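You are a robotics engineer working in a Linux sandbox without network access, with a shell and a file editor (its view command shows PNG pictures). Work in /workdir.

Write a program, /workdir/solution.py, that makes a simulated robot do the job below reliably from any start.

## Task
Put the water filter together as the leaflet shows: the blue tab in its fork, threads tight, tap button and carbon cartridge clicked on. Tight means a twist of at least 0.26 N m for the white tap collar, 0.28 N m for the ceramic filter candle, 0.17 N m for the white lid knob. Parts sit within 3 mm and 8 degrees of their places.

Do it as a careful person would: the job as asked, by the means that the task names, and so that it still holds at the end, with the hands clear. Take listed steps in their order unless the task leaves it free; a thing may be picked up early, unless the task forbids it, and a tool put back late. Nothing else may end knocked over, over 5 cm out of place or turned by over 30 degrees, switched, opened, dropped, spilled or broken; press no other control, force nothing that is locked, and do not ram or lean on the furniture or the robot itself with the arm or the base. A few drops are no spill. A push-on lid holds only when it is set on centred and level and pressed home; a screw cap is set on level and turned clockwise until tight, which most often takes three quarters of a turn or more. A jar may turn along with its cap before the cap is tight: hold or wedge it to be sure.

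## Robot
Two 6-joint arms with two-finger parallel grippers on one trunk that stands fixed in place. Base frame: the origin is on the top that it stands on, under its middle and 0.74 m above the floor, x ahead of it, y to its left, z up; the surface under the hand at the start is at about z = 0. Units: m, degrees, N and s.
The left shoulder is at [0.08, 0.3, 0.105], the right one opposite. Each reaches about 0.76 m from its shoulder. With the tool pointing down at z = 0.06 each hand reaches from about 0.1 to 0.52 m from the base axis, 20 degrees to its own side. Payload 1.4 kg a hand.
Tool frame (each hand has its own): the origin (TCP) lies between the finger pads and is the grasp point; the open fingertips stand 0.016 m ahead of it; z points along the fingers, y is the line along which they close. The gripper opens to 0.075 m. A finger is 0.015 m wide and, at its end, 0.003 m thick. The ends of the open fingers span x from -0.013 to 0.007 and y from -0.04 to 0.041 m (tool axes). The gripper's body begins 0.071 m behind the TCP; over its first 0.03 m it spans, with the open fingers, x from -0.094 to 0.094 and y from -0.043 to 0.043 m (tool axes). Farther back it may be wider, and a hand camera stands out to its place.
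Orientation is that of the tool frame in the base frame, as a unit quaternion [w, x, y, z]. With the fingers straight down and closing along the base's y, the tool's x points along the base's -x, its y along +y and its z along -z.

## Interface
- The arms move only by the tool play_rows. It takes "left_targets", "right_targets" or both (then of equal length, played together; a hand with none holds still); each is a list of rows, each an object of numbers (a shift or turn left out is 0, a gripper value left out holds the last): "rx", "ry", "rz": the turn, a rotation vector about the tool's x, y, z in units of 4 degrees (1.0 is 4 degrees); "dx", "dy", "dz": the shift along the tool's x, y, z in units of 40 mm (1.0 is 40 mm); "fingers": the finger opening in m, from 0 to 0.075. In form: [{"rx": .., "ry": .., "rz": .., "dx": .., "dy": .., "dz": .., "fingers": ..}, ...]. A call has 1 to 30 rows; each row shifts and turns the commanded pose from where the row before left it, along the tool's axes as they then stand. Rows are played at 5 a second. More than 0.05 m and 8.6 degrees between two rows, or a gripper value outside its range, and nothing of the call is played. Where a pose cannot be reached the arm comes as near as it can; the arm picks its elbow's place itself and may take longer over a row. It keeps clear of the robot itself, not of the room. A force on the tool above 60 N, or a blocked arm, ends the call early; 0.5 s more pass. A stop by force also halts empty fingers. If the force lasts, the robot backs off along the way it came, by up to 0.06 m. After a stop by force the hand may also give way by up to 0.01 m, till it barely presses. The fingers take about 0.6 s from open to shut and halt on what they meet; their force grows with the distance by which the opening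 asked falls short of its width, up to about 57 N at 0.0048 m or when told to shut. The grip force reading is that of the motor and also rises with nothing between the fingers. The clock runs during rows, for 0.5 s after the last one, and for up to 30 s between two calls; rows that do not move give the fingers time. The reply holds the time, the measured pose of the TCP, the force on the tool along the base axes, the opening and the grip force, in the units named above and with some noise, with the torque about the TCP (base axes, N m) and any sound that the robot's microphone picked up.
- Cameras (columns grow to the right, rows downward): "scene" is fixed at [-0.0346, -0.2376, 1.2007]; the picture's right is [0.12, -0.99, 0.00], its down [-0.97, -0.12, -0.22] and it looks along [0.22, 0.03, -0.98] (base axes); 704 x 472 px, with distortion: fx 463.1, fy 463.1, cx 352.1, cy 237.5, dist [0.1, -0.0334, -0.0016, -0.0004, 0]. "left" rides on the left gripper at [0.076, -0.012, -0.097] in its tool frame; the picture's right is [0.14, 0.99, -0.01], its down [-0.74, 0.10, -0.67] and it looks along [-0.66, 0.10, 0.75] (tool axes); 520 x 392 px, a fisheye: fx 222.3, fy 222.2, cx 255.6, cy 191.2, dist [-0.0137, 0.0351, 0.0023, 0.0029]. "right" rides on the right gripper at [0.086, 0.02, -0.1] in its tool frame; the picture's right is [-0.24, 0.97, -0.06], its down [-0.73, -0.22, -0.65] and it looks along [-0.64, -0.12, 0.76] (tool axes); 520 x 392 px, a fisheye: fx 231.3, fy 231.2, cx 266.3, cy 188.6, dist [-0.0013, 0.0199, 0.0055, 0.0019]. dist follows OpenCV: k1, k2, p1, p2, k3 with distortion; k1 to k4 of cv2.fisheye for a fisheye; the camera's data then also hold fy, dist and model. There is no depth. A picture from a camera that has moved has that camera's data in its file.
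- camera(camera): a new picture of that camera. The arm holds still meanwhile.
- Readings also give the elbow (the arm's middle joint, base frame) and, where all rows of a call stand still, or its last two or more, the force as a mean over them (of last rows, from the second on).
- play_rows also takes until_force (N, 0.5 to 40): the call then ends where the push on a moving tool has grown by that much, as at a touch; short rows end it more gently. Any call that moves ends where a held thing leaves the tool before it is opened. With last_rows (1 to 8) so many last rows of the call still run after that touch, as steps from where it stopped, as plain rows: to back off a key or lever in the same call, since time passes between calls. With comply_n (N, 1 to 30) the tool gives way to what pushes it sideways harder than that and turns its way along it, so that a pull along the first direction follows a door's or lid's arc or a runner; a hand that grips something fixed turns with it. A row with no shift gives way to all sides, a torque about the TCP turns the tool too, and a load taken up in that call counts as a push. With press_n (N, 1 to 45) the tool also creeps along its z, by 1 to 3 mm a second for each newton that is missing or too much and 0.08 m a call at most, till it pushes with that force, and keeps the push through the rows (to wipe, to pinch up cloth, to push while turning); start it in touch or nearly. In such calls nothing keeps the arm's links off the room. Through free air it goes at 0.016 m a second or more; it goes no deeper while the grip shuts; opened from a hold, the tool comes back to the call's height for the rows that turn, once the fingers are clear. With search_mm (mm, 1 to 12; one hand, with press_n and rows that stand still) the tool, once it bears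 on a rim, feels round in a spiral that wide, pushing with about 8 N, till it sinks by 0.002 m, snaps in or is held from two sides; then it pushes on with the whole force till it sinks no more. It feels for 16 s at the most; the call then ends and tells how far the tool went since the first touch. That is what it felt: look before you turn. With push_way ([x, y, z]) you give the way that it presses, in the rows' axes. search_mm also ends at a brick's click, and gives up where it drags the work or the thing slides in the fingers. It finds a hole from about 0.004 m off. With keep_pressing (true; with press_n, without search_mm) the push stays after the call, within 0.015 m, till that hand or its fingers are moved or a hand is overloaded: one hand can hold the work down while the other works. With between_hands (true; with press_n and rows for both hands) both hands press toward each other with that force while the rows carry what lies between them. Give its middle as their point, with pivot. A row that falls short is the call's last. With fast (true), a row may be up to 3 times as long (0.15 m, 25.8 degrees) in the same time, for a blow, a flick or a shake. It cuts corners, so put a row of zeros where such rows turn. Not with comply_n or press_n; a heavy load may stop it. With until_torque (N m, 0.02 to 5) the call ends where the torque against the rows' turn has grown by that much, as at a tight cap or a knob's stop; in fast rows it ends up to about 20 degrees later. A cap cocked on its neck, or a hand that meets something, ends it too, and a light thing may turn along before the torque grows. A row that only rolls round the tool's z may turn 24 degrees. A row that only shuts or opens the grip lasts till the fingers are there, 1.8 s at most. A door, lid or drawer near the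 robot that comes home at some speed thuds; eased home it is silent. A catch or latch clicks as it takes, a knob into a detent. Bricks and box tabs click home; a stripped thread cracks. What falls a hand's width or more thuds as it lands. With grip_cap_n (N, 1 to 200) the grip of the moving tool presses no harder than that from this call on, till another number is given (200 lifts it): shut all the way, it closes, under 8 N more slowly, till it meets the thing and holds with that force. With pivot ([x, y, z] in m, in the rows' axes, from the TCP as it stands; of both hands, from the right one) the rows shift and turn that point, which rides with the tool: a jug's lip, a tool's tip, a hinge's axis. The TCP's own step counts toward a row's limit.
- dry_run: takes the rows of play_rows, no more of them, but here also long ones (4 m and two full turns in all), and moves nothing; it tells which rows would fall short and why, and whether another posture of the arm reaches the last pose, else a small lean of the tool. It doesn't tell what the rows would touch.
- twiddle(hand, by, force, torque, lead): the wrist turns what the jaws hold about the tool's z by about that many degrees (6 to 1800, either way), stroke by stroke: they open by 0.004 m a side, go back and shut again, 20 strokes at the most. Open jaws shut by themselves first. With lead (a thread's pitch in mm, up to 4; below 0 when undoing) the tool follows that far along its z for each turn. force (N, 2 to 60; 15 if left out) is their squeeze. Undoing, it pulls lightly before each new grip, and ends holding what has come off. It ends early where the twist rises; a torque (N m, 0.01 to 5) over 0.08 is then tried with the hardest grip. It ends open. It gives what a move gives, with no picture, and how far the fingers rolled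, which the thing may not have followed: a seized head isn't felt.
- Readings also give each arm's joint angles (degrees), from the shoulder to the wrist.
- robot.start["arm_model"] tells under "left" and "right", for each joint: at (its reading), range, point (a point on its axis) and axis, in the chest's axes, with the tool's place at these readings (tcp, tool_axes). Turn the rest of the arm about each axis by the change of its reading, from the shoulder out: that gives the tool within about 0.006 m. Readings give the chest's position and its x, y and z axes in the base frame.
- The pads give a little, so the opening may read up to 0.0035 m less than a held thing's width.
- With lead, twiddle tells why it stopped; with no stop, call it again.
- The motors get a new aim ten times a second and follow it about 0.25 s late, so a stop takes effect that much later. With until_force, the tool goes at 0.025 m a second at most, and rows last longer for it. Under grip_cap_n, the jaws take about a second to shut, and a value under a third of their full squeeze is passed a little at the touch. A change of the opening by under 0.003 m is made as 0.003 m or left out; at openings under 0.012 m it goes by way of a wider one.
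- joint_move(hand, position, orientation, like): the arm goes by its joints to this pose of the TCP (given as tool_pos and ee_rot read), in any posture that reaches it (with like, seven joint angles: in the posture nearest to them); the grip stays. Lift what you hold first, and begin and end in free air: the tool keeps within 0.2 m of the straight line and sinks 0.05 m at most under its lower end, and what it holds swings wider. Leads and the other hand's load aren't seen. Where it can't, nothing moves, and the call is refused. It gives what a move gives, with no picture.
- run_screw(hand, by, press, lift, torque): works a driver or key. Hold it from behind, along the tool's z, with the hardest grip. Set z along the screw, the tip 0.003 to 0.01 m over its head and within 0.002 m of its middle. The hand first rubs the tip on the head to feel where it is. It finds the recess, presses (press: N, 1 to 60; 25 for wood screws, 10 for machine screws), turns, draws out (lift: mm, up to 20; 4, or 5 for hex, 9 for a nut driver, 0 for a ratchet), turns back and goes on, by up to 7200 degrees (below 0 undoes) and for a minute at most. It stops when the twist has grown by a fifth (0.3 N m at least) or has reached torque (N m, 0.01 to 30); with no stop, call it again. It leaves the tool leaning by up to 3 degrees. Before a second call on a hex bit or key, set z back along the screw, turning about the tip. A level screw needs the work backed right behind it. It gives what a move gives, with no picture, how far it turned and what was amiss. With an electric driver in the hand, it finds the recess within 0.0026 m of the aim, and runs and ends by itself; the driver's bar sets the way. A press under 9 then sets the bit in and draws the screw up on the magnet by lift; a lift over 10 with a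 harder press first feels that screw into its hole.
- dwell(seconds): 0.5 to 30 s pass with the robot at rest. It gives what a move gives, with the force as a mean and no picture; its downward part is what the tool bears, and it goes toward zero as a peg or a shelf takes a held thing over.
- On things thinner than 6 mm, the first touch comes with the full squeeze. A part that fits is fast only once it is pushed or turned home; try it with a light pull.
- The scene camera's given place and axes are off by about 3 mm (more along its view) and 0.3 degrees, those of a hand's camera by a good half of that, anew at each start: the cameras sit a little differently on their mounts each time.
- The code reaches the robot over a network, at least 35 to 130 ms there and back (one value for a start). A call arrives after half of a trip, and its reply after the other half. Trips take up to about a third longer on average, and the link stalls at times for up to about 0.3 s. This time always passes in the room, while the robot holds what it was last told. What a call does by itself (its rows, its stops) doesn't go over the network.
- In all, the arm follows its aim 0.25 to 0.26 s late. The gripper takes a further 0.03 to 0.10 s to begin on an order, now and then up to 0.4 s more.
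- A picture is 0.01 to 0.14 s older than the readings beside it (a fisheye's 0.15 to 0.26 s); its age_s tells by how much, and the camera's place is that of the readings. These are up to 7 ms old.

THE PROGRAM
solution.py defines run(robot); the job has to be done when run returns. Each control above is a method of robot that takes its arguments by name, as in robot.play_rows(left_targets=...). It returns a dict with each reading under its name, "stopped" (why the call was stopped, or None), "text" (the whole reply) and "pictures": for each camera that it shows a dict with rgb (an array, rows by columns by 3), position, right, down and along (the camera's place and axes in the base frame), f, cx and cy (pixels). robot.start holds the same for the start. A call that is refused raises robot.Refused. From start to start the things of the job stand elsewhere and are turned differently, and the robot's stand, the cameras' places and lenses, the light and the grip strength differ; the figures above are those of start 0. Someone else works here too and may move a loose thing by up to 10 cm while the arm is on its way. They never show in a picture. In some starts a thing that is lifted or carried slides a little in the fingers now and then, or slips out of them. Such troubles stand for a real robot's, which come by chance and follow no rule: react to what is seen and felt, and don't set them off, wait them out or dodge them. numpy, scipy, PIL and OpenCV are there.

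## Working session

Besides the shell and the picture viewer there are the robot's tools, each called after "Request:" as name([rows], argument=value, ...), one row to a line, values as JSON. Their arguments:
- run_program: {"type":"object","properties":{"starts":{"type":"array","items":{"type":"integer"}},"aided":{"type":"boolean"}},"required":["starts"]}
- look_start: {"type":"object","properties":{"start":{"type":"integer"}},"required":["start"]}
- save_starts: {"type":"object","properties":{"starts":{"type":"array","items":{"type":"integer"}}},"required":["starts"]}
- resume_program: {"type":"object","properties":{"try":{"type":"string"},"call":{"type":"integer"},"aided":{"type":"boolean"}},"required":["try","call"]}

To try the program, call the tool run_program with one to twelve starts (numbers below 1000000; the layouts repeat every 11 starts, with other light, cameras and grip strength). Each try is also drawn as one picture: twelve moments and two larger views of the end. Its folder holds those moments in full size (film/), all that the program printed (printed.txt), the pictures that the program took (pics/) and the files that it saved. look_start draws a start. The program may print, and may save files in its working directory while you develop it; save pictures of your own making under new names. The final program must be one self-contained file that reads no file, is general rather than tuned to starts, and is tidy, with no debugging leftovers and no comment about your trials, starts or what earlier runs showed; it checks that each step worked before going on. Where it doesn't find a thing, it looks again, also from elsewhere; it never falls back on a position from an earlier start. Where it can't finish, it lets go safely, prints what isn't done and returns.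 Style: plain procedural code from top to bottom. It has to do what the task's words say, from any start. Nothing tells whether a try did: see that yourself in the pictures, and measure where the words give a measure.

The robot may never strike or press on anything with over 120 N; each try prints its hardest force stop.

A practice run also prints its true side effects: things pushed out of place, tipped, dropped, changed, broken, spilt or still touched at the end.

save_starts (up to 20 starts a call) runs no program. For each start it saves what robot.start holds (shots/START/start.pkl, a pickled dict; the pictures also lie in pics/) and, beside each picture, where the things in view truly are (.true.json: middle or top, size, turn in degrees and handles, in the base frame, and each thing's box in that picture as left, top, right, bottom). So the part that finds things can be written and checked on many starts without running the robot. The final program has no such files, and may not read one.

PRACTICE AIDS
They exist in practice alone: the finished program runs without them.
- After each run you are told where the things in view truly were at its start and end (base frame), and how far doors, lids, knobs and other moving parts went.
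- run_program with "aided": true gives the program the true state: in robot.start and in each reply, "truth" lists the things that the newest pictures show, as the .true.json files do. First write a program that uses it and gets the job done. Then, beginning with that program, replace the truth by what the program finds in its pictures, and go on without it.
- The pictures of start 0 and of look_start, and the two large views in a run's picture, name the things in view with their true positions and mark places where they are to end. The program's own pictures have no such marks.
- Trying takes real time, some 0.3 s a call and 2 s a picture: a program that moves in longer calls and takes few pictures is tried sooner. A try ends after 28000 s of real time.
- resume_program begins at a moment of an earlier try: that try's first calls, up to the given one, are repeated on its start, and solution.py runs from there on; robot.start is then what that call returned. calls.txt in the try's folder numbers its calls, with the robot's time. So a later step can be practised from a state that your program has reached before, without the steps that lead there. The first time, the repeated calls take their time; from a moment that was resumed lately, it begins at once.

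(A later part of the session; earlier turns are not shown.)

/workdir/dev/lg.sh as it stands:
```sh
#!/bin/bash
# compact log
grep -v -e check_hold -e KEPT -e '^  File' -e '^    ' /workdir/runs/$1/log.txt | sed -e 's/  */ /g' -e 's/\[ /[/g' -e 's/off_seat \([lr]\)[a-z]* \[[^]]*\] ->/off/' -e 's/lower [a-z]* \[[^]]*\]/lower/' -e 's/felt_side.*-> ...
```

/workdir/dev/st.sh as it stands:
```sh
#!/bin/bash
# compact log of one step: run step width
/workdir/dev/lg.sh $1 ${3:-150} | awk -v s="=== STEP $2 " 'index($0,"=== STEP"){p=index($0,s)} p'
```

View /tmp/v.jpg

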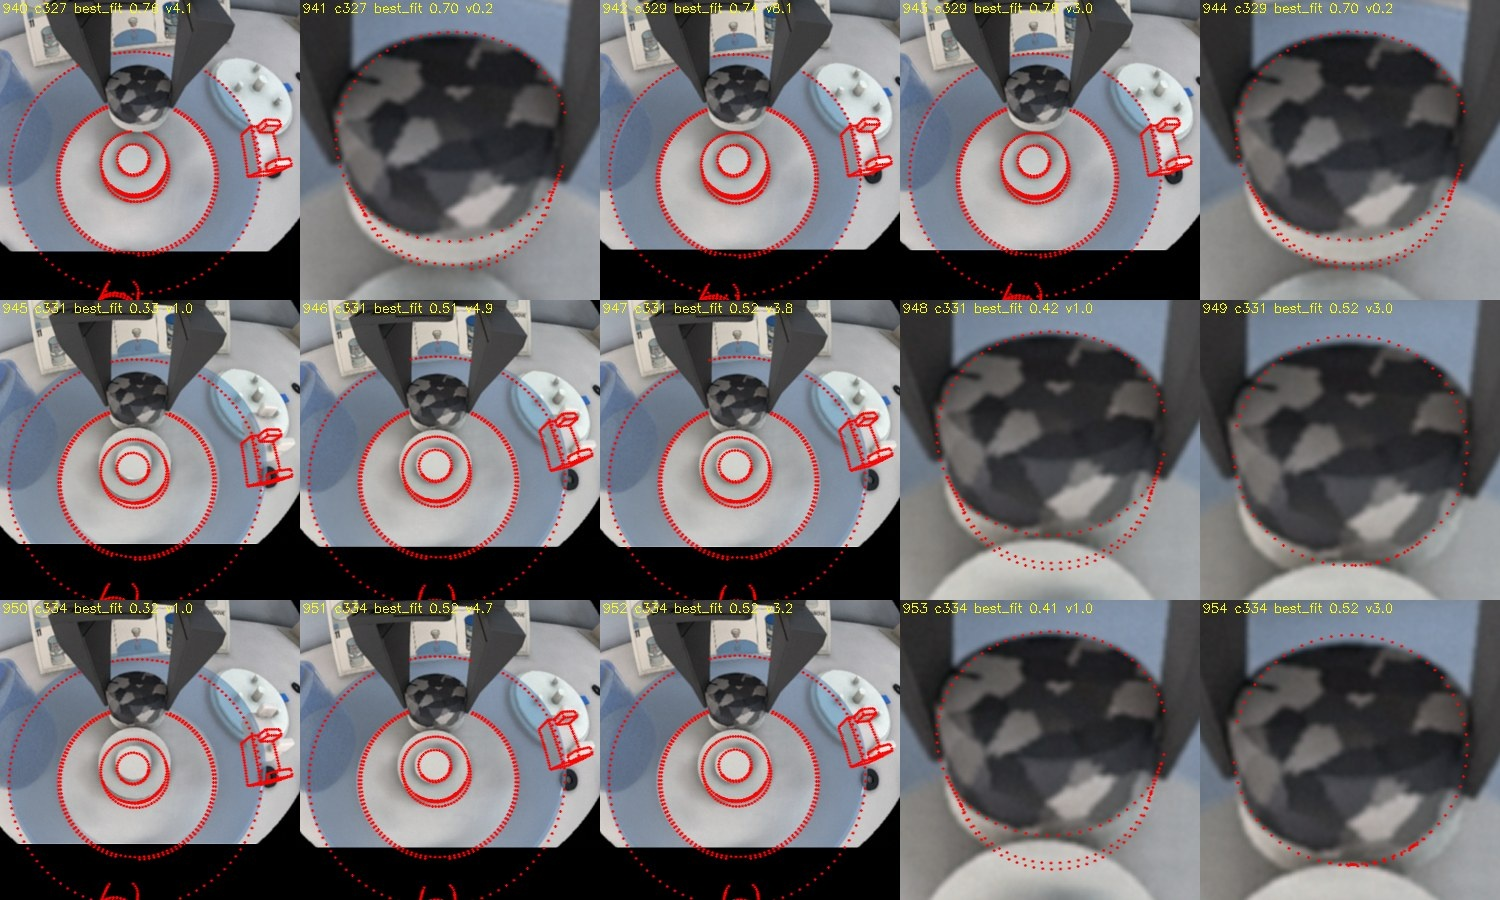

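```bash
cd /workdir && cat src/f_motion.py
```

```text
# ---------------------------------------------------------------- keeping clear and moving

ROW_UNITS = {"dx": 40, "dy": 40, "dz": 40, "rx": 4, "ry": 4, "rz": 4}
ROOM = 22.0  # more clearance than this counts no further
ALOFT = np.array([0.0, 10, 50, 70, 90, 0])  # joint angles with the hand high above everything
UPPER_ARM, FOREARM = [box((-35, 35), (-40, 40), (-30, 300), 0)], [box((-35, 275), (-40, 40), (-30, 100), 0)]
WRIST_LINK = [box((-40, 35), (-35, 35), (-110, 0), 0)]
ARM_BALLS = [np.array([(x, 0, 60, 33) for x in (90, 130, 170, 210, 245)]), np.array([(0, 0, -40, 33)])]
STAND = [post(0, 0, 54, 50, -10), dict(box((-24, 24), (-24, 24), (0, 700)), clear=True)] + [
    dict(body, guarded=True) for y in (300, -300)
    for body in (post(64, y, 61, 112, -10), post(60, y, 46, 160), box((22, 102), (y - 106, y + 106), (-10, 57)))]


def arm_shape(arm, joints=None):
    joints = arm.joints if joints is None else joints
    parts = [placed(shape, pose) for shape, pose in zip((UPPER_ARM, FOREARM, WRIST_LINK), links(arm, joints))]
    camera = box(*(arm.mount[:3, 3, None] + ((-65, 25), (-18, 18), (-25, 12))), 0)
    load = placed(arm.load.shape, arm.load.hold) if arm.load else []
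    return sum(parts, placed(gripper_shape(arm.opening) + [camera] + load, true_tool(arm, joints)))


def other(arm):
    return cell.arms[arm.side > 0]


def standing():
    return [thing for thing in cell.things if not any(thing is arm.load for arm in cell.arms)]


def lose(thing):
    """Strikes off a part that has fallen, or is not as it seemed. Gives its kind."""
    for arm in cell.arms:
        arm.load = None if arm.load is thing else arm.load
    cell.things = [it for it in cell.things if it is not thing]
    cell.toppled |= {thing.kind} & set(LEANS)
    return thing.kind


def obstacles(without=None):
    """Everything on the table as one shape."""
    return sum((placed(thing.shape, thing.pose) for thing in standing() if thing is not without), STAND + cell.clutter)


def clearance(arm, joints, opening, around, carried=None):
    """For each set of joint angles, how near the arm and the points it carries come to the shape around."""
    tools = true_tool(arm, joints)
    groups = [(tools, gripper_balls(opening, arm.mount[:3, 3])), *zip(links(arm, joints)[1:3], ARM_BALLS)]
    if carried is not None:
        groups.append((tools, np.c_[carried, np.zeros(len(carried))]))
    points = np.concatenate([apply(poses, balls[:, :3]) for poses, balls in groups], 1)
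    radii = np.concatenate([balls[:, 3] for _, balls in groups])
    over_table = points[..., 2] - cell.errors[TABLE] + 10 * (radii == 0)
    return np.minimum((np.minimum(distances(around, points), over_table) - radii).min(1), ROOM)


def skin(shape):
    """Points that outline a shape for keeping it clear of others."""
    spacing = max(8.0, shape[0]["high"][0] / 4)
    points = np.concatenate([outline(shape, np.array(eye), spacing / 1e4)[0] for eye in ((1e4, 0, 0), (0, 1e4, 0))])
    return points[np.unique(np.round(points / spacing * 1.5), axis=0, return_index=True)[1]]


def row(offset=(0.0,), fingers=None):
    """The row for this shift and turn; with fingers, also for that opening."""
    values = {key: float(value / unit) for key, unit, value in zip(ROW_UNITS, ROW_UNITS.values(), offset)}
    return values if fingers is None else dict(values, fingers=float(np.clip(fingers, 0, 75)) / 1000)


def play(arm, rows, **options):
    """Plays the rows. Tells whether a force or torque ended them early."""
    arm.strain = 0.0
    for first in range(0, len(rows), 30):
        try:
            note(cell.robot.play_rows(**{arm.name + "_targets": rows[first:first + 30]}, **options))
        except cell.robot.Refused as refusal:
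            raise Trouble(f"a move was refused ({refusal})")
        cell.last_seen = true_tool(arm)[:3, 3] * (1, 1, 0.5) if arm.load else cell.last_seen
        if arm.load and "left the tool" in str(cell.reply["stopped"]):
            raise Lost(f"the {lose(arm.load)} slipped out of the fingers")
        if cell.reply["stopped"]:
            return True
    return False


def rows_through(arm, joints, brisk=False, pace=1.0):
    """Rows from the tool's reading through the poses of these joint readings; brisk ones skip some."""
    if joint_margin(joints).min() < -1:
        raise Trouble(f"the {arm.name} arm does not reach there")

    def length(a, b):
        step = offset_of(inv(a) @ b)
        return max(norm(step[:3]) / 47, norm(step[3:]) / 8.3) / pace

    poses, here, rows = links(arm, joints)[3], links(arm, arm.joints + arm.strain)[3], []
    for i, pose in enumerate(poses):
        if brisk and i + 1 < len(poses) and length(here, poses[i + 1]) < 1:
            continue
        step, count = offset_of(inv(here) @ pose), int(length(here, pose)) + 1
        for k in range(count):
            rows.append(row(offset_of(inv(nudge(step * k / count)) @ nudge(step * (k + 1) / count))))
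        here = pose
    return rows


def line(start, goal, stride):
    """Poses on the straight way to goal, at most stride apart."""
    step = offset_of(inv(start) @ goal)
    count = int(max(norm(step[:3]) / stride, norm(step[3:]) / min(stride / 2, 6))) + 1
    return np.array([start @ nudge(step * k / count) for k in range(1, count + 1)])


def move(arm, goal, stride=15.0, rest=1, **options):
    """Moves the tool straight to goal, then rests for so many rows."""
    rows = rows_through(arm, joints_for(arm, line(true_tool(arm), goal, stride)))
    return play(arm, rows + [row()] * rest, **options)


def settle(arm, goal, within=0.5):
    """Moves to goal and corrects what the soft joints fell short by."""
    for _ in range(3):
        error = offset_of(inv(true_tool(arm)) @ goal)
        if norm(error[:3]) < within and norm(error[3:]) < 1:
            return
        move(arm, goal)


def rise(arm, height):
    """Straight up by this height, or as far as the arm gets. A hand that has pressed needs a second go."""
    goal = shift(z=height) @ true_tool(arm)
    for _ in range(2):
        joints = joints_for(arm, line(true_tool(arm), goal, 15.0))
        joints = joints[np.cumprod(joint_margin(joints) > 0.5) > 0]
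        if len(joints) and goal[2, 3] - true_tool(arm)[2, 3] > min(5, height / 2):
            play(arm, rows_through(arm, joints))


def hop(arm, goal):
    """Goes to a near goal from above. All joints come in the same way each time, so their friction and play repeat."""
    up, over, down = joints_for(arm, np.array([shift(z=9) @ true_tool(arm), shift(z=9) @ goal, goal]))
    swung = np.clip([up, over + (0.8, 0, 0, 0, 2, 1.5), over, down], LOW, HIGH)
    play(arm, rows_through(arm, swung[[0, 1, 1, 2, 3, 3]]))


def easing(arm):
    """Rows that end a push."""
    return rows_through(arm, np.array([arm.joints] * 3)) if np.any(arm.strain) else []


def set_fingers(arm, opening, rows=4, **options):
    play(arm, easing(arm) + [row(fingers=opening)] * rows, **options)


def way_to(arm, goal, opening):
    """Joint readings along a free way to the goal's. Branches grow upward from both ends till two can be joined.
    The way comes in two halves; the second is for fingers with this opening."""
    around = obstacles() + arm_shape(other(arm))
    carried = apply(arm.load.hold, skin(arm.load.shape)) if arm.load else None
    ends = np.array([arm.joints, goal])
    openings, end_points = (arm.opening, opening), true_tool(arm, ends)[:, :3, 3]
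    end_gaps = np.concatenate([clearance(arm, ends[[k]], openings[k], around, carried) for k in (0, 1)])

    def leg(a, b, stride=4):
        return np.linspace(a, b, int(np.abs(b - a) @ (1, 1, 0.7, 0.5, 0.4, 0.3) / stride) + 2)[1:]

    def spare(a, b):
        joints = leg(a, b)
        away = norm(true_tool(arm, joints)[:, None, :3, 3] - end_points)
        wanted, half = np.minimum((end_gaps - 2 + 0.15 * away).min(1), ROOM - 2), away.argmin(1)
        return min((clearance(arm, joints[half == k], openings[k], around, carried) - wanted[half == k]).min() for k in set(half))

    rng, trees, tried = np.random.default_rng(0), [[[end]] for end in ends], set()
    for count in range(16):
        for tree in trees if count else ():
            for step in min(0.1 + 0.3 * count, 1.3) * rng.normal((0, -22, -8, 0, 0, 0), (8, 14, 18, 18, 8, 20), (6, 6)):
                stem = tree[rng.integers(len(tree)) * (count > 3)]
                point = np.clip(stem[-1] + step + (count > 3) * (ALOFT - stem[-1]) * (0, 0.6, 0.4, 0.4, 0.4, 0), LOW + 3, HIGH - 3)
                tree += [stem + [point]] if spare(stem[-1], point) > 0 else []
        joined = {(i, j): a + b[::-1] for i, a in enumerate(trees[0]) for j, b in enumerate(trees[1]) if (i, j) not in tried}
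        detours = {pair: norm(np.diff(corners, axis=0)).sum() * rng.uniform(1, 1 + 0.3 * count * (count > 3)) for pair, corners in joined.items()}
        for i, j in sorted(joined, key=detours.get)[:14]:
            tried.add((i, j))
            if spare(trees[0][i][-1], trees[1][j][-1]) > 0:
                way = np.concatenate([leg(a, b, 1) for a, b in zip(joined[i, j], joined[i, j][1:])] + [[goal]])
                return np.split(way, [max(norm(true_tool(arm, way)[:, None, :3, 3] - end_points).argmin(1).argmax(), 1)])
    raise Trouble(f"no free way for the {arm.name} arm")


def travel(arm, goal, opening=None):
    """Takes the tool through free air to the goal pose; an empty hand takes on this opening half way."""
    joints = joints_for(arm, goal)
    if joint_margin(joints) < 0:
        raise Trouble(f"the {arm.name} arm does not reach there")
    halves = way_to(arm, joints, arm.opening if opening is None else opening)
    rows = rows_through(arm, np.concatenate(halves), brisk=True)
    if opening is not None:
        rows.insert(len(rows_through(arm, halves[0], brisk=True)) - 1, row(fingers=opening))
    stopped = play(arm, rows + [row()] * 2)
    if stopped or norm(true_tool(arm)[:3, 3] - goal[:3, 3]) > 20:
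        raise Trouble(f"the {arm.name} arm was stopped on its way")


def barred(arm, goal):
    """Asks the robot whether its own body bars the straight way to the goal, and bears that in mind."""
    joints = joints_for(arm, line(true_tool(arm), goal, 15.0))
    answer = cell.robot.dry_run(**{arm.name + "_targets": rows_through(arm, joints)})["text"]
    short = max(map(float, re.findall(r"short by ([0-9.]+) m", answer)), default=0.0) > 0.0
    arm.shunned += [(joints[-1], 7, np.inf)] * short
    return short


def tool_at(point, heading, tilt):
    """The tool pose at a point, with level jaws; the fingers lean from straight down toward the heading."""
    return shift(*point) @ spin("z", heading) @ spin("y", -tilt) @ DOWN


def park(arm, heading=55):
    """Takes the arm high and so far to its own side."""
    goal = arm.foot @ spin("z", heading * arm.side) @ tool_at((290, 0, 260), 0, 40)
    if norm(true_tool(arm)[:3, 3] - goal[:3, 3]) > 30:
        travel(arm, goal)
```

```bash
cd /workdir && dev/st.sh 069_start21 4 210 | sed -n '/does not go into/,$p' | grep -v Traceback | head -30; echo ....; dev/st.sh 069_start21 9 200 | head -50
```

```text
mineral: the mineral does not go into its place
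[416|787] survey -> view missing []
[417|787] >> heard: thud | stopped in row 7 (left hand): the held thing left the tool; the commanded pose is now the measured one | heard=thud
mineral: the mineral slipped out of the fingers
[424|801] survey -> view missing ['mineral']
[427|808] look_at [288. 600. -1.5] -> view
[427|808] examine view mineral [288. 600. -1.5] 11 -> fit(0.50 v2.5 l90)
[429|813] look_at [298.9 624.4 -1.5] -> view
[429|813] examine view mineral [298.9 624.4 -1.5] 5 -> fit(0.58 v0.6 l90)
[429|813] search mineral view -> None [('mineral[289. 610. 24.]', 90)] true [(([299., 625., 23.]), 90, -33.0, [-0.01, 0.055])]
[429|813] next_carry mineral [366.9 239.2 42.1] -> (mineral[289. 610. 24.] None None)
[429|813] best_drag mineral[289. 610. 24.] -> (left [1.3 2.2 64.5] [-47.6 -27.5 0. ])
[436|833] lower 2 -> 7.8 F[1.3 2. 3.2] T[-0.04, 0.0, 0.0] o0.0 z64.8
[438|838] drag mineral[289. 610. 24.] -> None [(([283., 601., 22.]), 90, 149.0, [-0.007, 0.051])]
mineral: the mineral lay where no hand could grip it
[438|838] FAILED mineral Trouble('the mineral could not be fitted')
....
[547|1017] === STEP 9 ('washer', 2)
[547|1017] next_carry washer [335.7 210. 122.5] -> (washer[145. -50. -2.] plan(left w0 t24 -100>60 sFalse m20) None)
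[549|1023] examine view washer[145. -50. -2.] [145.3 -50.2 -1.7] 15 -> fit(0.00 v0.0 l90)
washer: the washer is not where it was seen
[607|1126] survey -> view missing ['washer', 'mineral']
[611|1143] look_at [144. -52. -1.7] -> view
[611|1143] examine view washer [144. -52. -1.7] 11 -> fit(0.82 v0.3 l0)
[613|1147] look_at [144.7 -48.5 -1.7] -> view
[613|1147] examine view washer [144.7 -48.5 -1.7] 5 -> fit(0.80 v0.2 l0)
[613|1147] search washer view -> None [('washer[146. -48. -2.]', 0)] true [(([359., 280., 125.]), 0, -80.0, [0.122, 0.127]), (([145., -49., -1.]), 0, -22.0, [-0.003, 0.002]), (([409., 225., 125.]), 0,
[613|1147] next_carry washer [335.7 210. 122.5] -> (washer[146. -48. -2.] plan(left w0 t24 -100>60 sFalse m20) None)
[615|1152] examine view washer[146. -48. -2.] [145.7 -48.4 -1.7] 15 -> fit(0.00 v0.0 l90)
washer: the washer is not where it was seen
[672|1254] survey -> view missing ['washer', 'mineral']
[676|1271] look_at [144. -52. -1.7] -> view
[676|1271] examine view washer [144. -52. -1.7] 11 -> fit(0.85 v0.4 l0)
[678|1274] look_at [144.9 -48.2 -1.7] -> view
[678|1274] examine view washer [144.9 -48.2 -1.7] 5 -> fit(0.80 v0.2 l0)
[678|1274] search washer view -> None [('washer[144. -49. -2.]', 0)] true [(([359., 280., 125.]), 0, -80.0, [0.122, 0.127]), (([145., -49., -1.]), 0, -22.0, [-0.003, 0.002]), (([409., 225., 125.]), 0,
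[678|1274] next_carry washer [335.7 210. 122.5] -> (washer[144. -49. -2.] plan(left w0 t24 -100>60 sFalse m20) None)
[680|1279] examine view washer[144. -49. -2.] [143.8 -48.6 -1.7] 15 -> None
washer: the washer is not where it was seen
[680|1279] FAILED washer Trouble('the washer could not be fitted')
```

```bash
cd /workdir && sed -n 75,250p src/i_plan.py
```

```text
    """The merits of the grasps of the thing at this pose, by arm, way, tilt and turn."""
    around, found = obstacles(thing), []
    for way in ways:
        tools = np.array([grasp_of(thing.kind, pose, turns, tilt, way) for tilt in tilts])
        found.append([merits(arm, tools, lifts, open_width(thing.kind, way), around) - 5 * bool(way % 180) for arm in cell.arms])
    return np.swapaxes(found, 0, 1) - 0.15 * np.abs(turns) * lies(pose)


def choices(kind, pose, seated=False):
    """The tilts, ways and turns with which a part may be picked up; fewer if it is to be seated with that grasp."""
    spec, stands = PARTS[kind], lean(pose) < 45
    if stands:
        return spec.tilts if seated else np.r_[-40.0:48:4, 48:65:2], (0, 180) if spec.aside else (0,), TURNS
    if seated or kind == "mineral":  # from any other side, its body is in the fingers' way
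        return np.arange(max(spec.tilts[0], 46), 87, 4), (0,), ROLLS
    if lies(pose):
        return np.r_[40.0:58:3, 58:125:6, 128:141:3], (0, 180, 24, -24, 156, 204), ROLLS
    return np.r_[-44.0:-24:3, 10, 25:47:3], (180,), TURNS


def pick_lifts(kind, pose):
    """The heights above its grasp at which the hand has to be clear; the fingertips may touch what the part rests on."""
    return 6 * (place_of(kind, pose)[2] > cell.errors[TABLE] + 6), HOVER


def planner(thing, pick, put, seated):
    """A function that gives the best plan to carry the thing with one grasp from the pose pick to the pose put.
    With seated, put is the thing's seat and the function takes another pose like pick; else one like put."""
    spec, (tilts, ways, pick_turns) = PARTS[thing.kind], choices(thing.kind, pick, seated)
    put_turns, ways = (ROLLS[:1], ways) if lies(put) else (TURNS, ways[:2])
    top = (spec.rim - spec.seat) * cell.size + 14
    lifts = (top, top + 10) if thing.kind == "seal" else (3, top / 2, top)  # the seal is let go on top of the neck
    at_known = (grasps(thing, put, lifts, tilts, ways, put_turns) if seated
                else grasps(thing, pick, pick_lifts(thing.kind, pick), tilts, ways, pick_turns))
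    at_known, strokes = stroke_merits(at_known) if seated and thing.kind in TWISTS else (at_known, None)
    able = at_known > -np.inf
    some = np.ix_((0, 1), able.any((0, 2, 3)), able.any((0, 1, 3)))
    ways, tilts, at_known = np.array(ways)[some[1].ravel()], tilts[some[2].ravel()], at_known[some]

    def plan(pose):
        at_pose = grasps(thing, pose, pick_lifts(thing.kind, pose), tilts, ways, pick_turns if seated else put_turns)
        picks, puts = (at_pose, at_known) if seated else (at_known, at_pose)
        picks, puts = picks[..., :, None], puts[..., None, :]
        merit = np.minimum(picks, puts) + 0.2 * picks + 0.5 * puts - 0.12 * np.abs(tilts - spec.tilt)[:, None, None].clip(0, 40)
        if thing.kind == "deck":
            merit = np.where(np.eye(len(TURNS), dtype=bool), merit, -np.inf)
        arm, way, tilt, i, j = np.unravel_index(merit.argmax(), merit.shape)
        if merit.max() > -np.inf:
            return SimpleNamespace(arm=cell.arms[arm], way=ways[way], tilt=tilts[tilt], pick=pick_turns[i], put=put_turns[j],
                                   stroke=strokes is not None and strokes[some][arm, way, tilt, j], merit=merit.max())

    return plan if able.any() else lambda pose: None


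def free_places(thing, angle=None, away_from=()):
    """Poses on the bare table where the thing could be set down, leaning by the angle or as it does now:
    between the arms, or away from these things."""
    if angle is None:
        angle = min(LEANS.get(thing.kind, (0,)), key=lambda angle: abs(angle - lean(thing.pose)))
    radius, _, height = thing.shape[0]["high"]
    radius = (np.hypot(radius, height / 2) if angle % 180 else 100 if thing.kind == "deck" else radius) * cell.size
    bare = cv2.distanceTransform(np.uint8(cell.bare), cv2.DIST_L2, 5)[::10, ::10] * PITCH
    places = MAP[::10, ::10] + cell.errors[TABLE] * UP
    others = [it for it in cell.things if it is not thing]
    gaps = [norm(places[..., :2] - footprint(it)[0]) - footprint(it)[1] - 30 * (lies(it.pose) or it is cell.base) for it in others]
    room = np.min([bare] + gaps + [distances(STAND, places + 20 * UP, 200.0)], 0) - radius
    reach = np.max([norm(places - arm.foot[:3, 3]) for arm in cell.arms], 0)
    reach = -np.min([norm(places - it.pose[:3, 3]) for it in away_from], 0).clip(0, 400) if away_from else reach
    merit = np.where((room > 14) & (places[..., 0] > 120), np.minimum(room, 60) - 0.3 * reach, -np.inf)
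    while merit.max() > -np.inf:
        place = places[np.unravel_index(merit.argmax(), merit.shape)]
        merit[norm(places - place) < 55] = -np.inf
        for turn in range(0, 360, 45) if angle % 180 or thing.kind == "deck" else (0,):
            yield resting(thing.kind, place, turn, angle)


def stopovers(thing, goal, angle):
    """Ways to the goal by a place where the thing is set down, leaning by the angle or as it does now:
    each its merit, the thing, the first plan and that place. For a part on its head, the first plan is enough."""
    best = -np.inf
    for count, pose in enumerate(free_places(thing, angle)):
        if not count:
            from_here, to_goal = planner(thing, thing.pose, pose, False), planner(thing, pose, goal, True)
        first = from_here(pose)
        second = first and (to_goal(pose) or lean(thing.pose) > 135 and SimpleNamespace(merit=0))
        if second:
            merit = 0.6 * min(first.merit, second.merit) + 0.2 * (first.merit + second.merit) - 8
            best = max(best, merit)
            yield merit, thing, first, pose
        if count > 200 or best + count / 6 > 20:
            break


def clearing(thing):
    """The move of a neighbour that is in the way of the hand: that neighbour, the plan and its new place; or None."""
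    def ease():
        return max(grasps(thing, thing.pose, pick_lifts(thing.kind, thing.pose), *choices(thing.kind, thing.pose)).max(), 0)

    hindered, others = ease(), [it for it in cell.things if it is not thing and it is not cell.base and not it.stopovers]
    for neighbour in sorted(others, key=lambda it: norm(footprint(it)[0] - footprint(thing)[0]) - footprint(it)[1])[:4]:
        cell.things.remove(neighbour)
        helps = ease() > hindered + 4
        cell.things.append(neighbour)
        from_here = helps and planner(neighbour, neighbour.pose, neighbour.pose, False)
        for pose in free_places(neighbour, None, (thing, cell.base)) if helps else ():
            if (plan := from_here(pose)) and plan.merit > 20:
                return neighbour, plan, pose


def next_carry(kind, goal):
    """The best next move to get a part of this kind to the goal: a thing, and the plan and the stopover if there are any.
    Parts that are hard to get at are fetched out first, while the filter is still low."""
    ways = []
    for thing in [thing for thing in cell.things if thing.kind == kind]:
        if lies(thing.pose) and PARTS[kind].flat:
            continue
        plan = lean(thing.pose) < 135 and planner(thing, thing.pose, goal, True)(thing.pose)
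        options = [(plan.merit, thing, plan, None)] if plan else []
        if thing.stopovers < 4 and not (plan and plan.merit > 15):
            stand_up = lies(thing.pose) and kind not in ("spindle", "candle")
            options += stopovers(thing, goal, 104) if lean(thing.pose) > 135 else stopovers(thing, goal, 0) if stand_up else []
            options += [] if options and lean(thing.pose) > 135 else stopovers(thing, goal, None)
        if all(way[2].merit < 8 for way in options) and (way := clearing(thing)):
            return way
        ways += sorted(options, key=lambda way: way[0])[-1:]
    if not ways:
        return thing, None, None
    return max(ways, key=lambda way: way[0] + 100 * (way[3] is not None and way[2].merit < 18))[1:]


def best_drag(thing):
    """The best way to drag a small part into the open with shut fingers on its top: the arm, the tool's pose
    against the part's place, and the shift; or None."""
    around, points, place = obstacles(thing), apply(thing.pose, skin(thing.shape)), place_of(thing.kind, thing.pose)
    hands = np.concatenate([tool_at((points[:, 2].max() - place[2] - 3) * UP, TURNS[::2], tilt) @ spin("z", roll) @ shift(-4, 0, -16)
                            for tilt in (5, 20, 35, 50, 65) for roll in (0, -45, 45, -90, 90)])

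    def room(way):
        across = 0.5 * abs(way @ thing.pose[:3, 2]) * PARTS[thing.kind].flat  # a ring on its edge is tipped over
        nearer = -0.1 * max(norm(place + way - arm.foot[:3, 3]) for arm in cell.arms)
        return sum(distances(around, points + share * way).min() for share in (0.15, 0.3, 0.5, 1)) + across + nearer

    found = []
    for way in sorted(circle(55, 0, 24), key=room)[-9:]:
        for arm in cell.arms:
            merit = np.min([merits(arm, shift(*place + share * way) @ hands, (2, 20), 0, around) for share in (0, 0.5, 1)], 0)
            merit += 0.15 * room(way) - 8 * hands[:, 2, 2]
            found.append((merit.max(), arm, hands[merit.argmax()], way))
    merit, *best = max(found, key=lambda each: each[0])
    return best if merit > -np.inf and thing.shape[0]["high"][0] < 60 else None


def best_hand(tools, tilts, lifts, opening, strokes):
    """The best arm, tilt and turn for work at the tool poses tools(turn, tilt), and how far it can turn from there."""
    found, around = [], obstacles(cell.base) + placed(cell.built, cell.base.pose)
    for arm in cell.arms:
        near = norm(true_tool(arm)[:3, 3] - tools(0, tilts[0])[:3, 3]) < 120
        merit = merits(arm, np.array([tools(TURNS, tilt) for tilt in tilts]), lifts, opening, around)
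        merit, stroke = stroke_merits(merit) if strokes else (merit, np.zeros(merit.shape))
        merit += 5 * near - 0.1 * np.abs(np.array(tilts) - 20)[:, None]
        i, j = np.unravel_index(merit.argmax(), merit.shape)
        found.append((merit[i, j], arm, tilts[i], TURNS[j], stroke[i, j]))
    best = max(found, key=lambda each: each[0])
    if best[0] == -np.inf:
        raise Trouble("no hand gets there")
    return best[1:]


def seat_of(kind, stud=0):
    """Where a part belongs, in the base's axes."""
    if kind in ("seal", "spindle", "collar", "button"):
        return shift(0, TAP_Y, PARTS[kind].seat)
    if kind in ("washer", "candle", "sleeve"):
        return shift(*cell.studs[stud], PARTS[kind].seat)
    return shift(z=PARTS[kind].seat)
```

```bash
cd /workdir && grep -n '"mineral"' old/v10/i_plan.py old/v10/k_build.py old/v10/j_hands.py; grep -n -A22 "^def hidden" src/b_bodies.py; for r in 069_start45 064_start20 064_start16; do dev/st.sh $r 5 400 | grep -E '^\S+ +(off|lower|seat_c|bear)' | sed -E 's/F\[.*T\[[^]]*\]//; s/^\S+ //; s/off \[(\S+ \S+ \S+).*/(\1)/; s/ o[0-9.]+ z.*//' | tr '\n' ' '; echo; done; dev/st.sh 069_start45 17 200 | grep -vE "side|check_hold" | head -40
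```

```text
old/v10/i_plan.py:18:    "mineral": part(46.5, 51.3, 2.7, 24, 9, 54.6, (-8, 10, 32), 40),
118:def hidden(screen, points, eye, length=330):
119-    """Which points the screen, a shape, hides from eye."""
120-    length = min(norm(points - eye).max(initial=0) - 25, length)
121-    steps = np.r_[0.7, 1.3, np.arange(2.0, 30.0, 1.4), np.arange(30.0, length, 3.0)]
122-    rays = (eye - points) / norm(eye - points)[:, None]
123-    along = points[:, None] + rays[:, None] * steps[:, None]
124-    return (distances([body for body in screen if not body["clear"]], along, 0.0) < -0.15).any(1)
(-1.3 2.3 20.7) (0.4 -3.4 17.1) (0.2 -0.7 12.4) (0.5 -0.8 12.8) lower -> 6.2  lower 5 -> 3.8  bear 20 0 moved [-3.2 3.7 -6.6] [1.3 1.2 -0. ]  bear 28 0 moved [-1.9 1.2 -7.1] [0.5 0.4 0.2]  bear 35 0 moved [-1.2 0.7 -2.8] [0. -0. -0.1]  bear 42 0 moved [-3.7 2.9 -5.3] [0.6 0.8 -0. ]  seat_check left carbon [0. 0. 76.6] -> [-0. -0.8 -0.8 7.2 -2.7 0. ] seat_check left carbon [0. 0. 76.6] -> [0.2 -0.3 0.5 -2.5 -0.1 -0. ] seat_check left carbon [0. 0. 76.6] -> [0.4 -0.3 0.8 -0.8 4.9 0. ] 
(3.5 1.6 26.9) (-2.3 -1.3 13.) (-1.3 0.5 14.7) (0.4 -1.9 13.5) lower -> 5.3  lower 5 -> 6.8  bear 20 0 moved [-3.3 0.4 -3.8] [0.1 0.9 -0.3]  bear 28 0 moved [-0.9 -0.2 -5.9] [0.2 0.4 -0.1]  bear 35 0 moved [-0.9 1.4 -4.4] [-0.1 0. 0.2]  seat_check left carbon [0. 0. 76.6] -> [0.3 -0.5 -2.5 3.6 -0.1 -0. ] seat_check left carbon [0. 0. 76.6] -> [0.4 -0.9 -0.3 3.7 4.6 0. ] seat_check left carbon [0. 0. 76.6] -> [-0.1 -0.2 -1. -1.4 2.3 -0. ] 
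(4.8 3.2 26.1) (-2.2 -0.5 17.1) (-1.7 -1.6 13.) (0.2 -0.1 14.9) lower -> 5.2  lower 5 -> 6.7  bear 20 0 moved [-4.5 -0.6 -4.5] [-0.3 1.6 0. ]  bear 28 0 moved [-2.1 0.8 -4.9] [0.1 0.6 0. ]  bear 35 0 moved [-0.5 -0.3 -1.5] [0. -0.1 -0. ]  bear 42 0 moved [3.7 -0.5 -5.4] [0.1 -0.7 0.1]  seat_check left carbon [0. 0. 76.6] -> [-0.2 -0.3 -0.5 4.7 3.3 -0. ] 
[888|1689] === STEP 17 ('lid', 0)
[888|1689] next_carry lid [394.5 -81.4 227.6] -> (lid[479. -334. -7.] plan(right w0 t40 0>130 sFalse m35) None)
[891|1697] barred right [473.9 -332.3 32.1] -> False
[891|1697] go_above lid[478. -332. -7.] plan(right w0 t40 0>130 sFalse m35) -> True
[895|1703] grip right lid 0 -> None F[0.5 -0.1 -0. ] T[-0.03, -0.06, -0.01] o22.1 z31.5
[897|1704] >> stopped in row 5 (right hand): the held thing left the tool; the commanded pose is now the measured one
lid: the lid slipped out of the fingers
[954|1795] survey -> view missing []
[954|1795] next_carry lid [394.5 -81.4 227.6] -> (lid[492. -300. -7.] plan(right w0 t40 0>130 sFalse m35) None)
[960|1809] barred right [486.6 -297.5 32.1] -> False
[960|1809] go_above lid[490. -298. -7.] plan(right w0 t40 0>130 sFalse m35) -> True
[965|1816] grip right lid 0 -> None F[1.2 0.1 -0.1] T[0.1, 0.01, 0.02] o22.1 z31.9
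[968|1821] off [-3.2 -3.2 22.5 -0.6 -0.3 -0.3]
[970|1825] off [-2.5 3. 11.8 0.3 0.4 0.1]
[972|1829] off [1.2 -0.7 11. -0.2 -0.2 0. ]
[974|1834] off [-0.9 -0.7 10.9 0.1 0.3 -0.2]
[977|1841] lower -> 3.4 F[-1.2 -0.9 5.3] T[0.06, -0.05, -0.01] o22.1 z269.6
lid: the filter's base is not where it was seen
[984|1855] survey -> view missing []
[989|1870] lower -> 5.1 F[-0.8 -1.4 3.6] T[0.13, 0.0, -0.01] o22.1 z31.9
[992|1873] set_down right [400. 180. -6.7] 60.0 -> None
[992|1873] next_carry lid [394.8 -79.7 227.6] -> (lid[402. 182. -7.] plan(right w0 t40 60>130 sFalse m35) None)
[996|1877] barred right [400.5 179. 32.2] -> False
[996|1877] go_above lid[402. 182. -7.] plan(right w0 t40 60>130 sFalse m35) -> True
[1001|1883] grip right lid 0 -> None F[0.6 0.7 -0.1] T[0.02, -0.04, 0.0] o22.1 z31.0
[1004|1889] off [-3.7 0.2 19. 0. -0.1 0.4]
[1006|1893] off [-0.5 0.5 14.2 0.1 0.2 -0.2]
[1007|1898] lower -> 0.1 F[1.5 1.2 3.7] T[-0.19, 0.04, -0.03] o22.1 z265.1
[1007|1898] IN by readings [-0.2 -0.3 0.2 0. -0.1 -0.2]
[1010|1901] seat_check right lid [0. 0. 234.7] -> [0.2 0.9 0.2 0. -0.1 0. ]
[1010|1901] base est [395.1 -79.4 -6.7] -93.8 size 0.998 true [372. -86. 55.] tilt 0 yaw -93.0 [-0.009, 0.12] [(([399., -78., 249.]), 0, -103.0, [0.225, 0.273])]
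```

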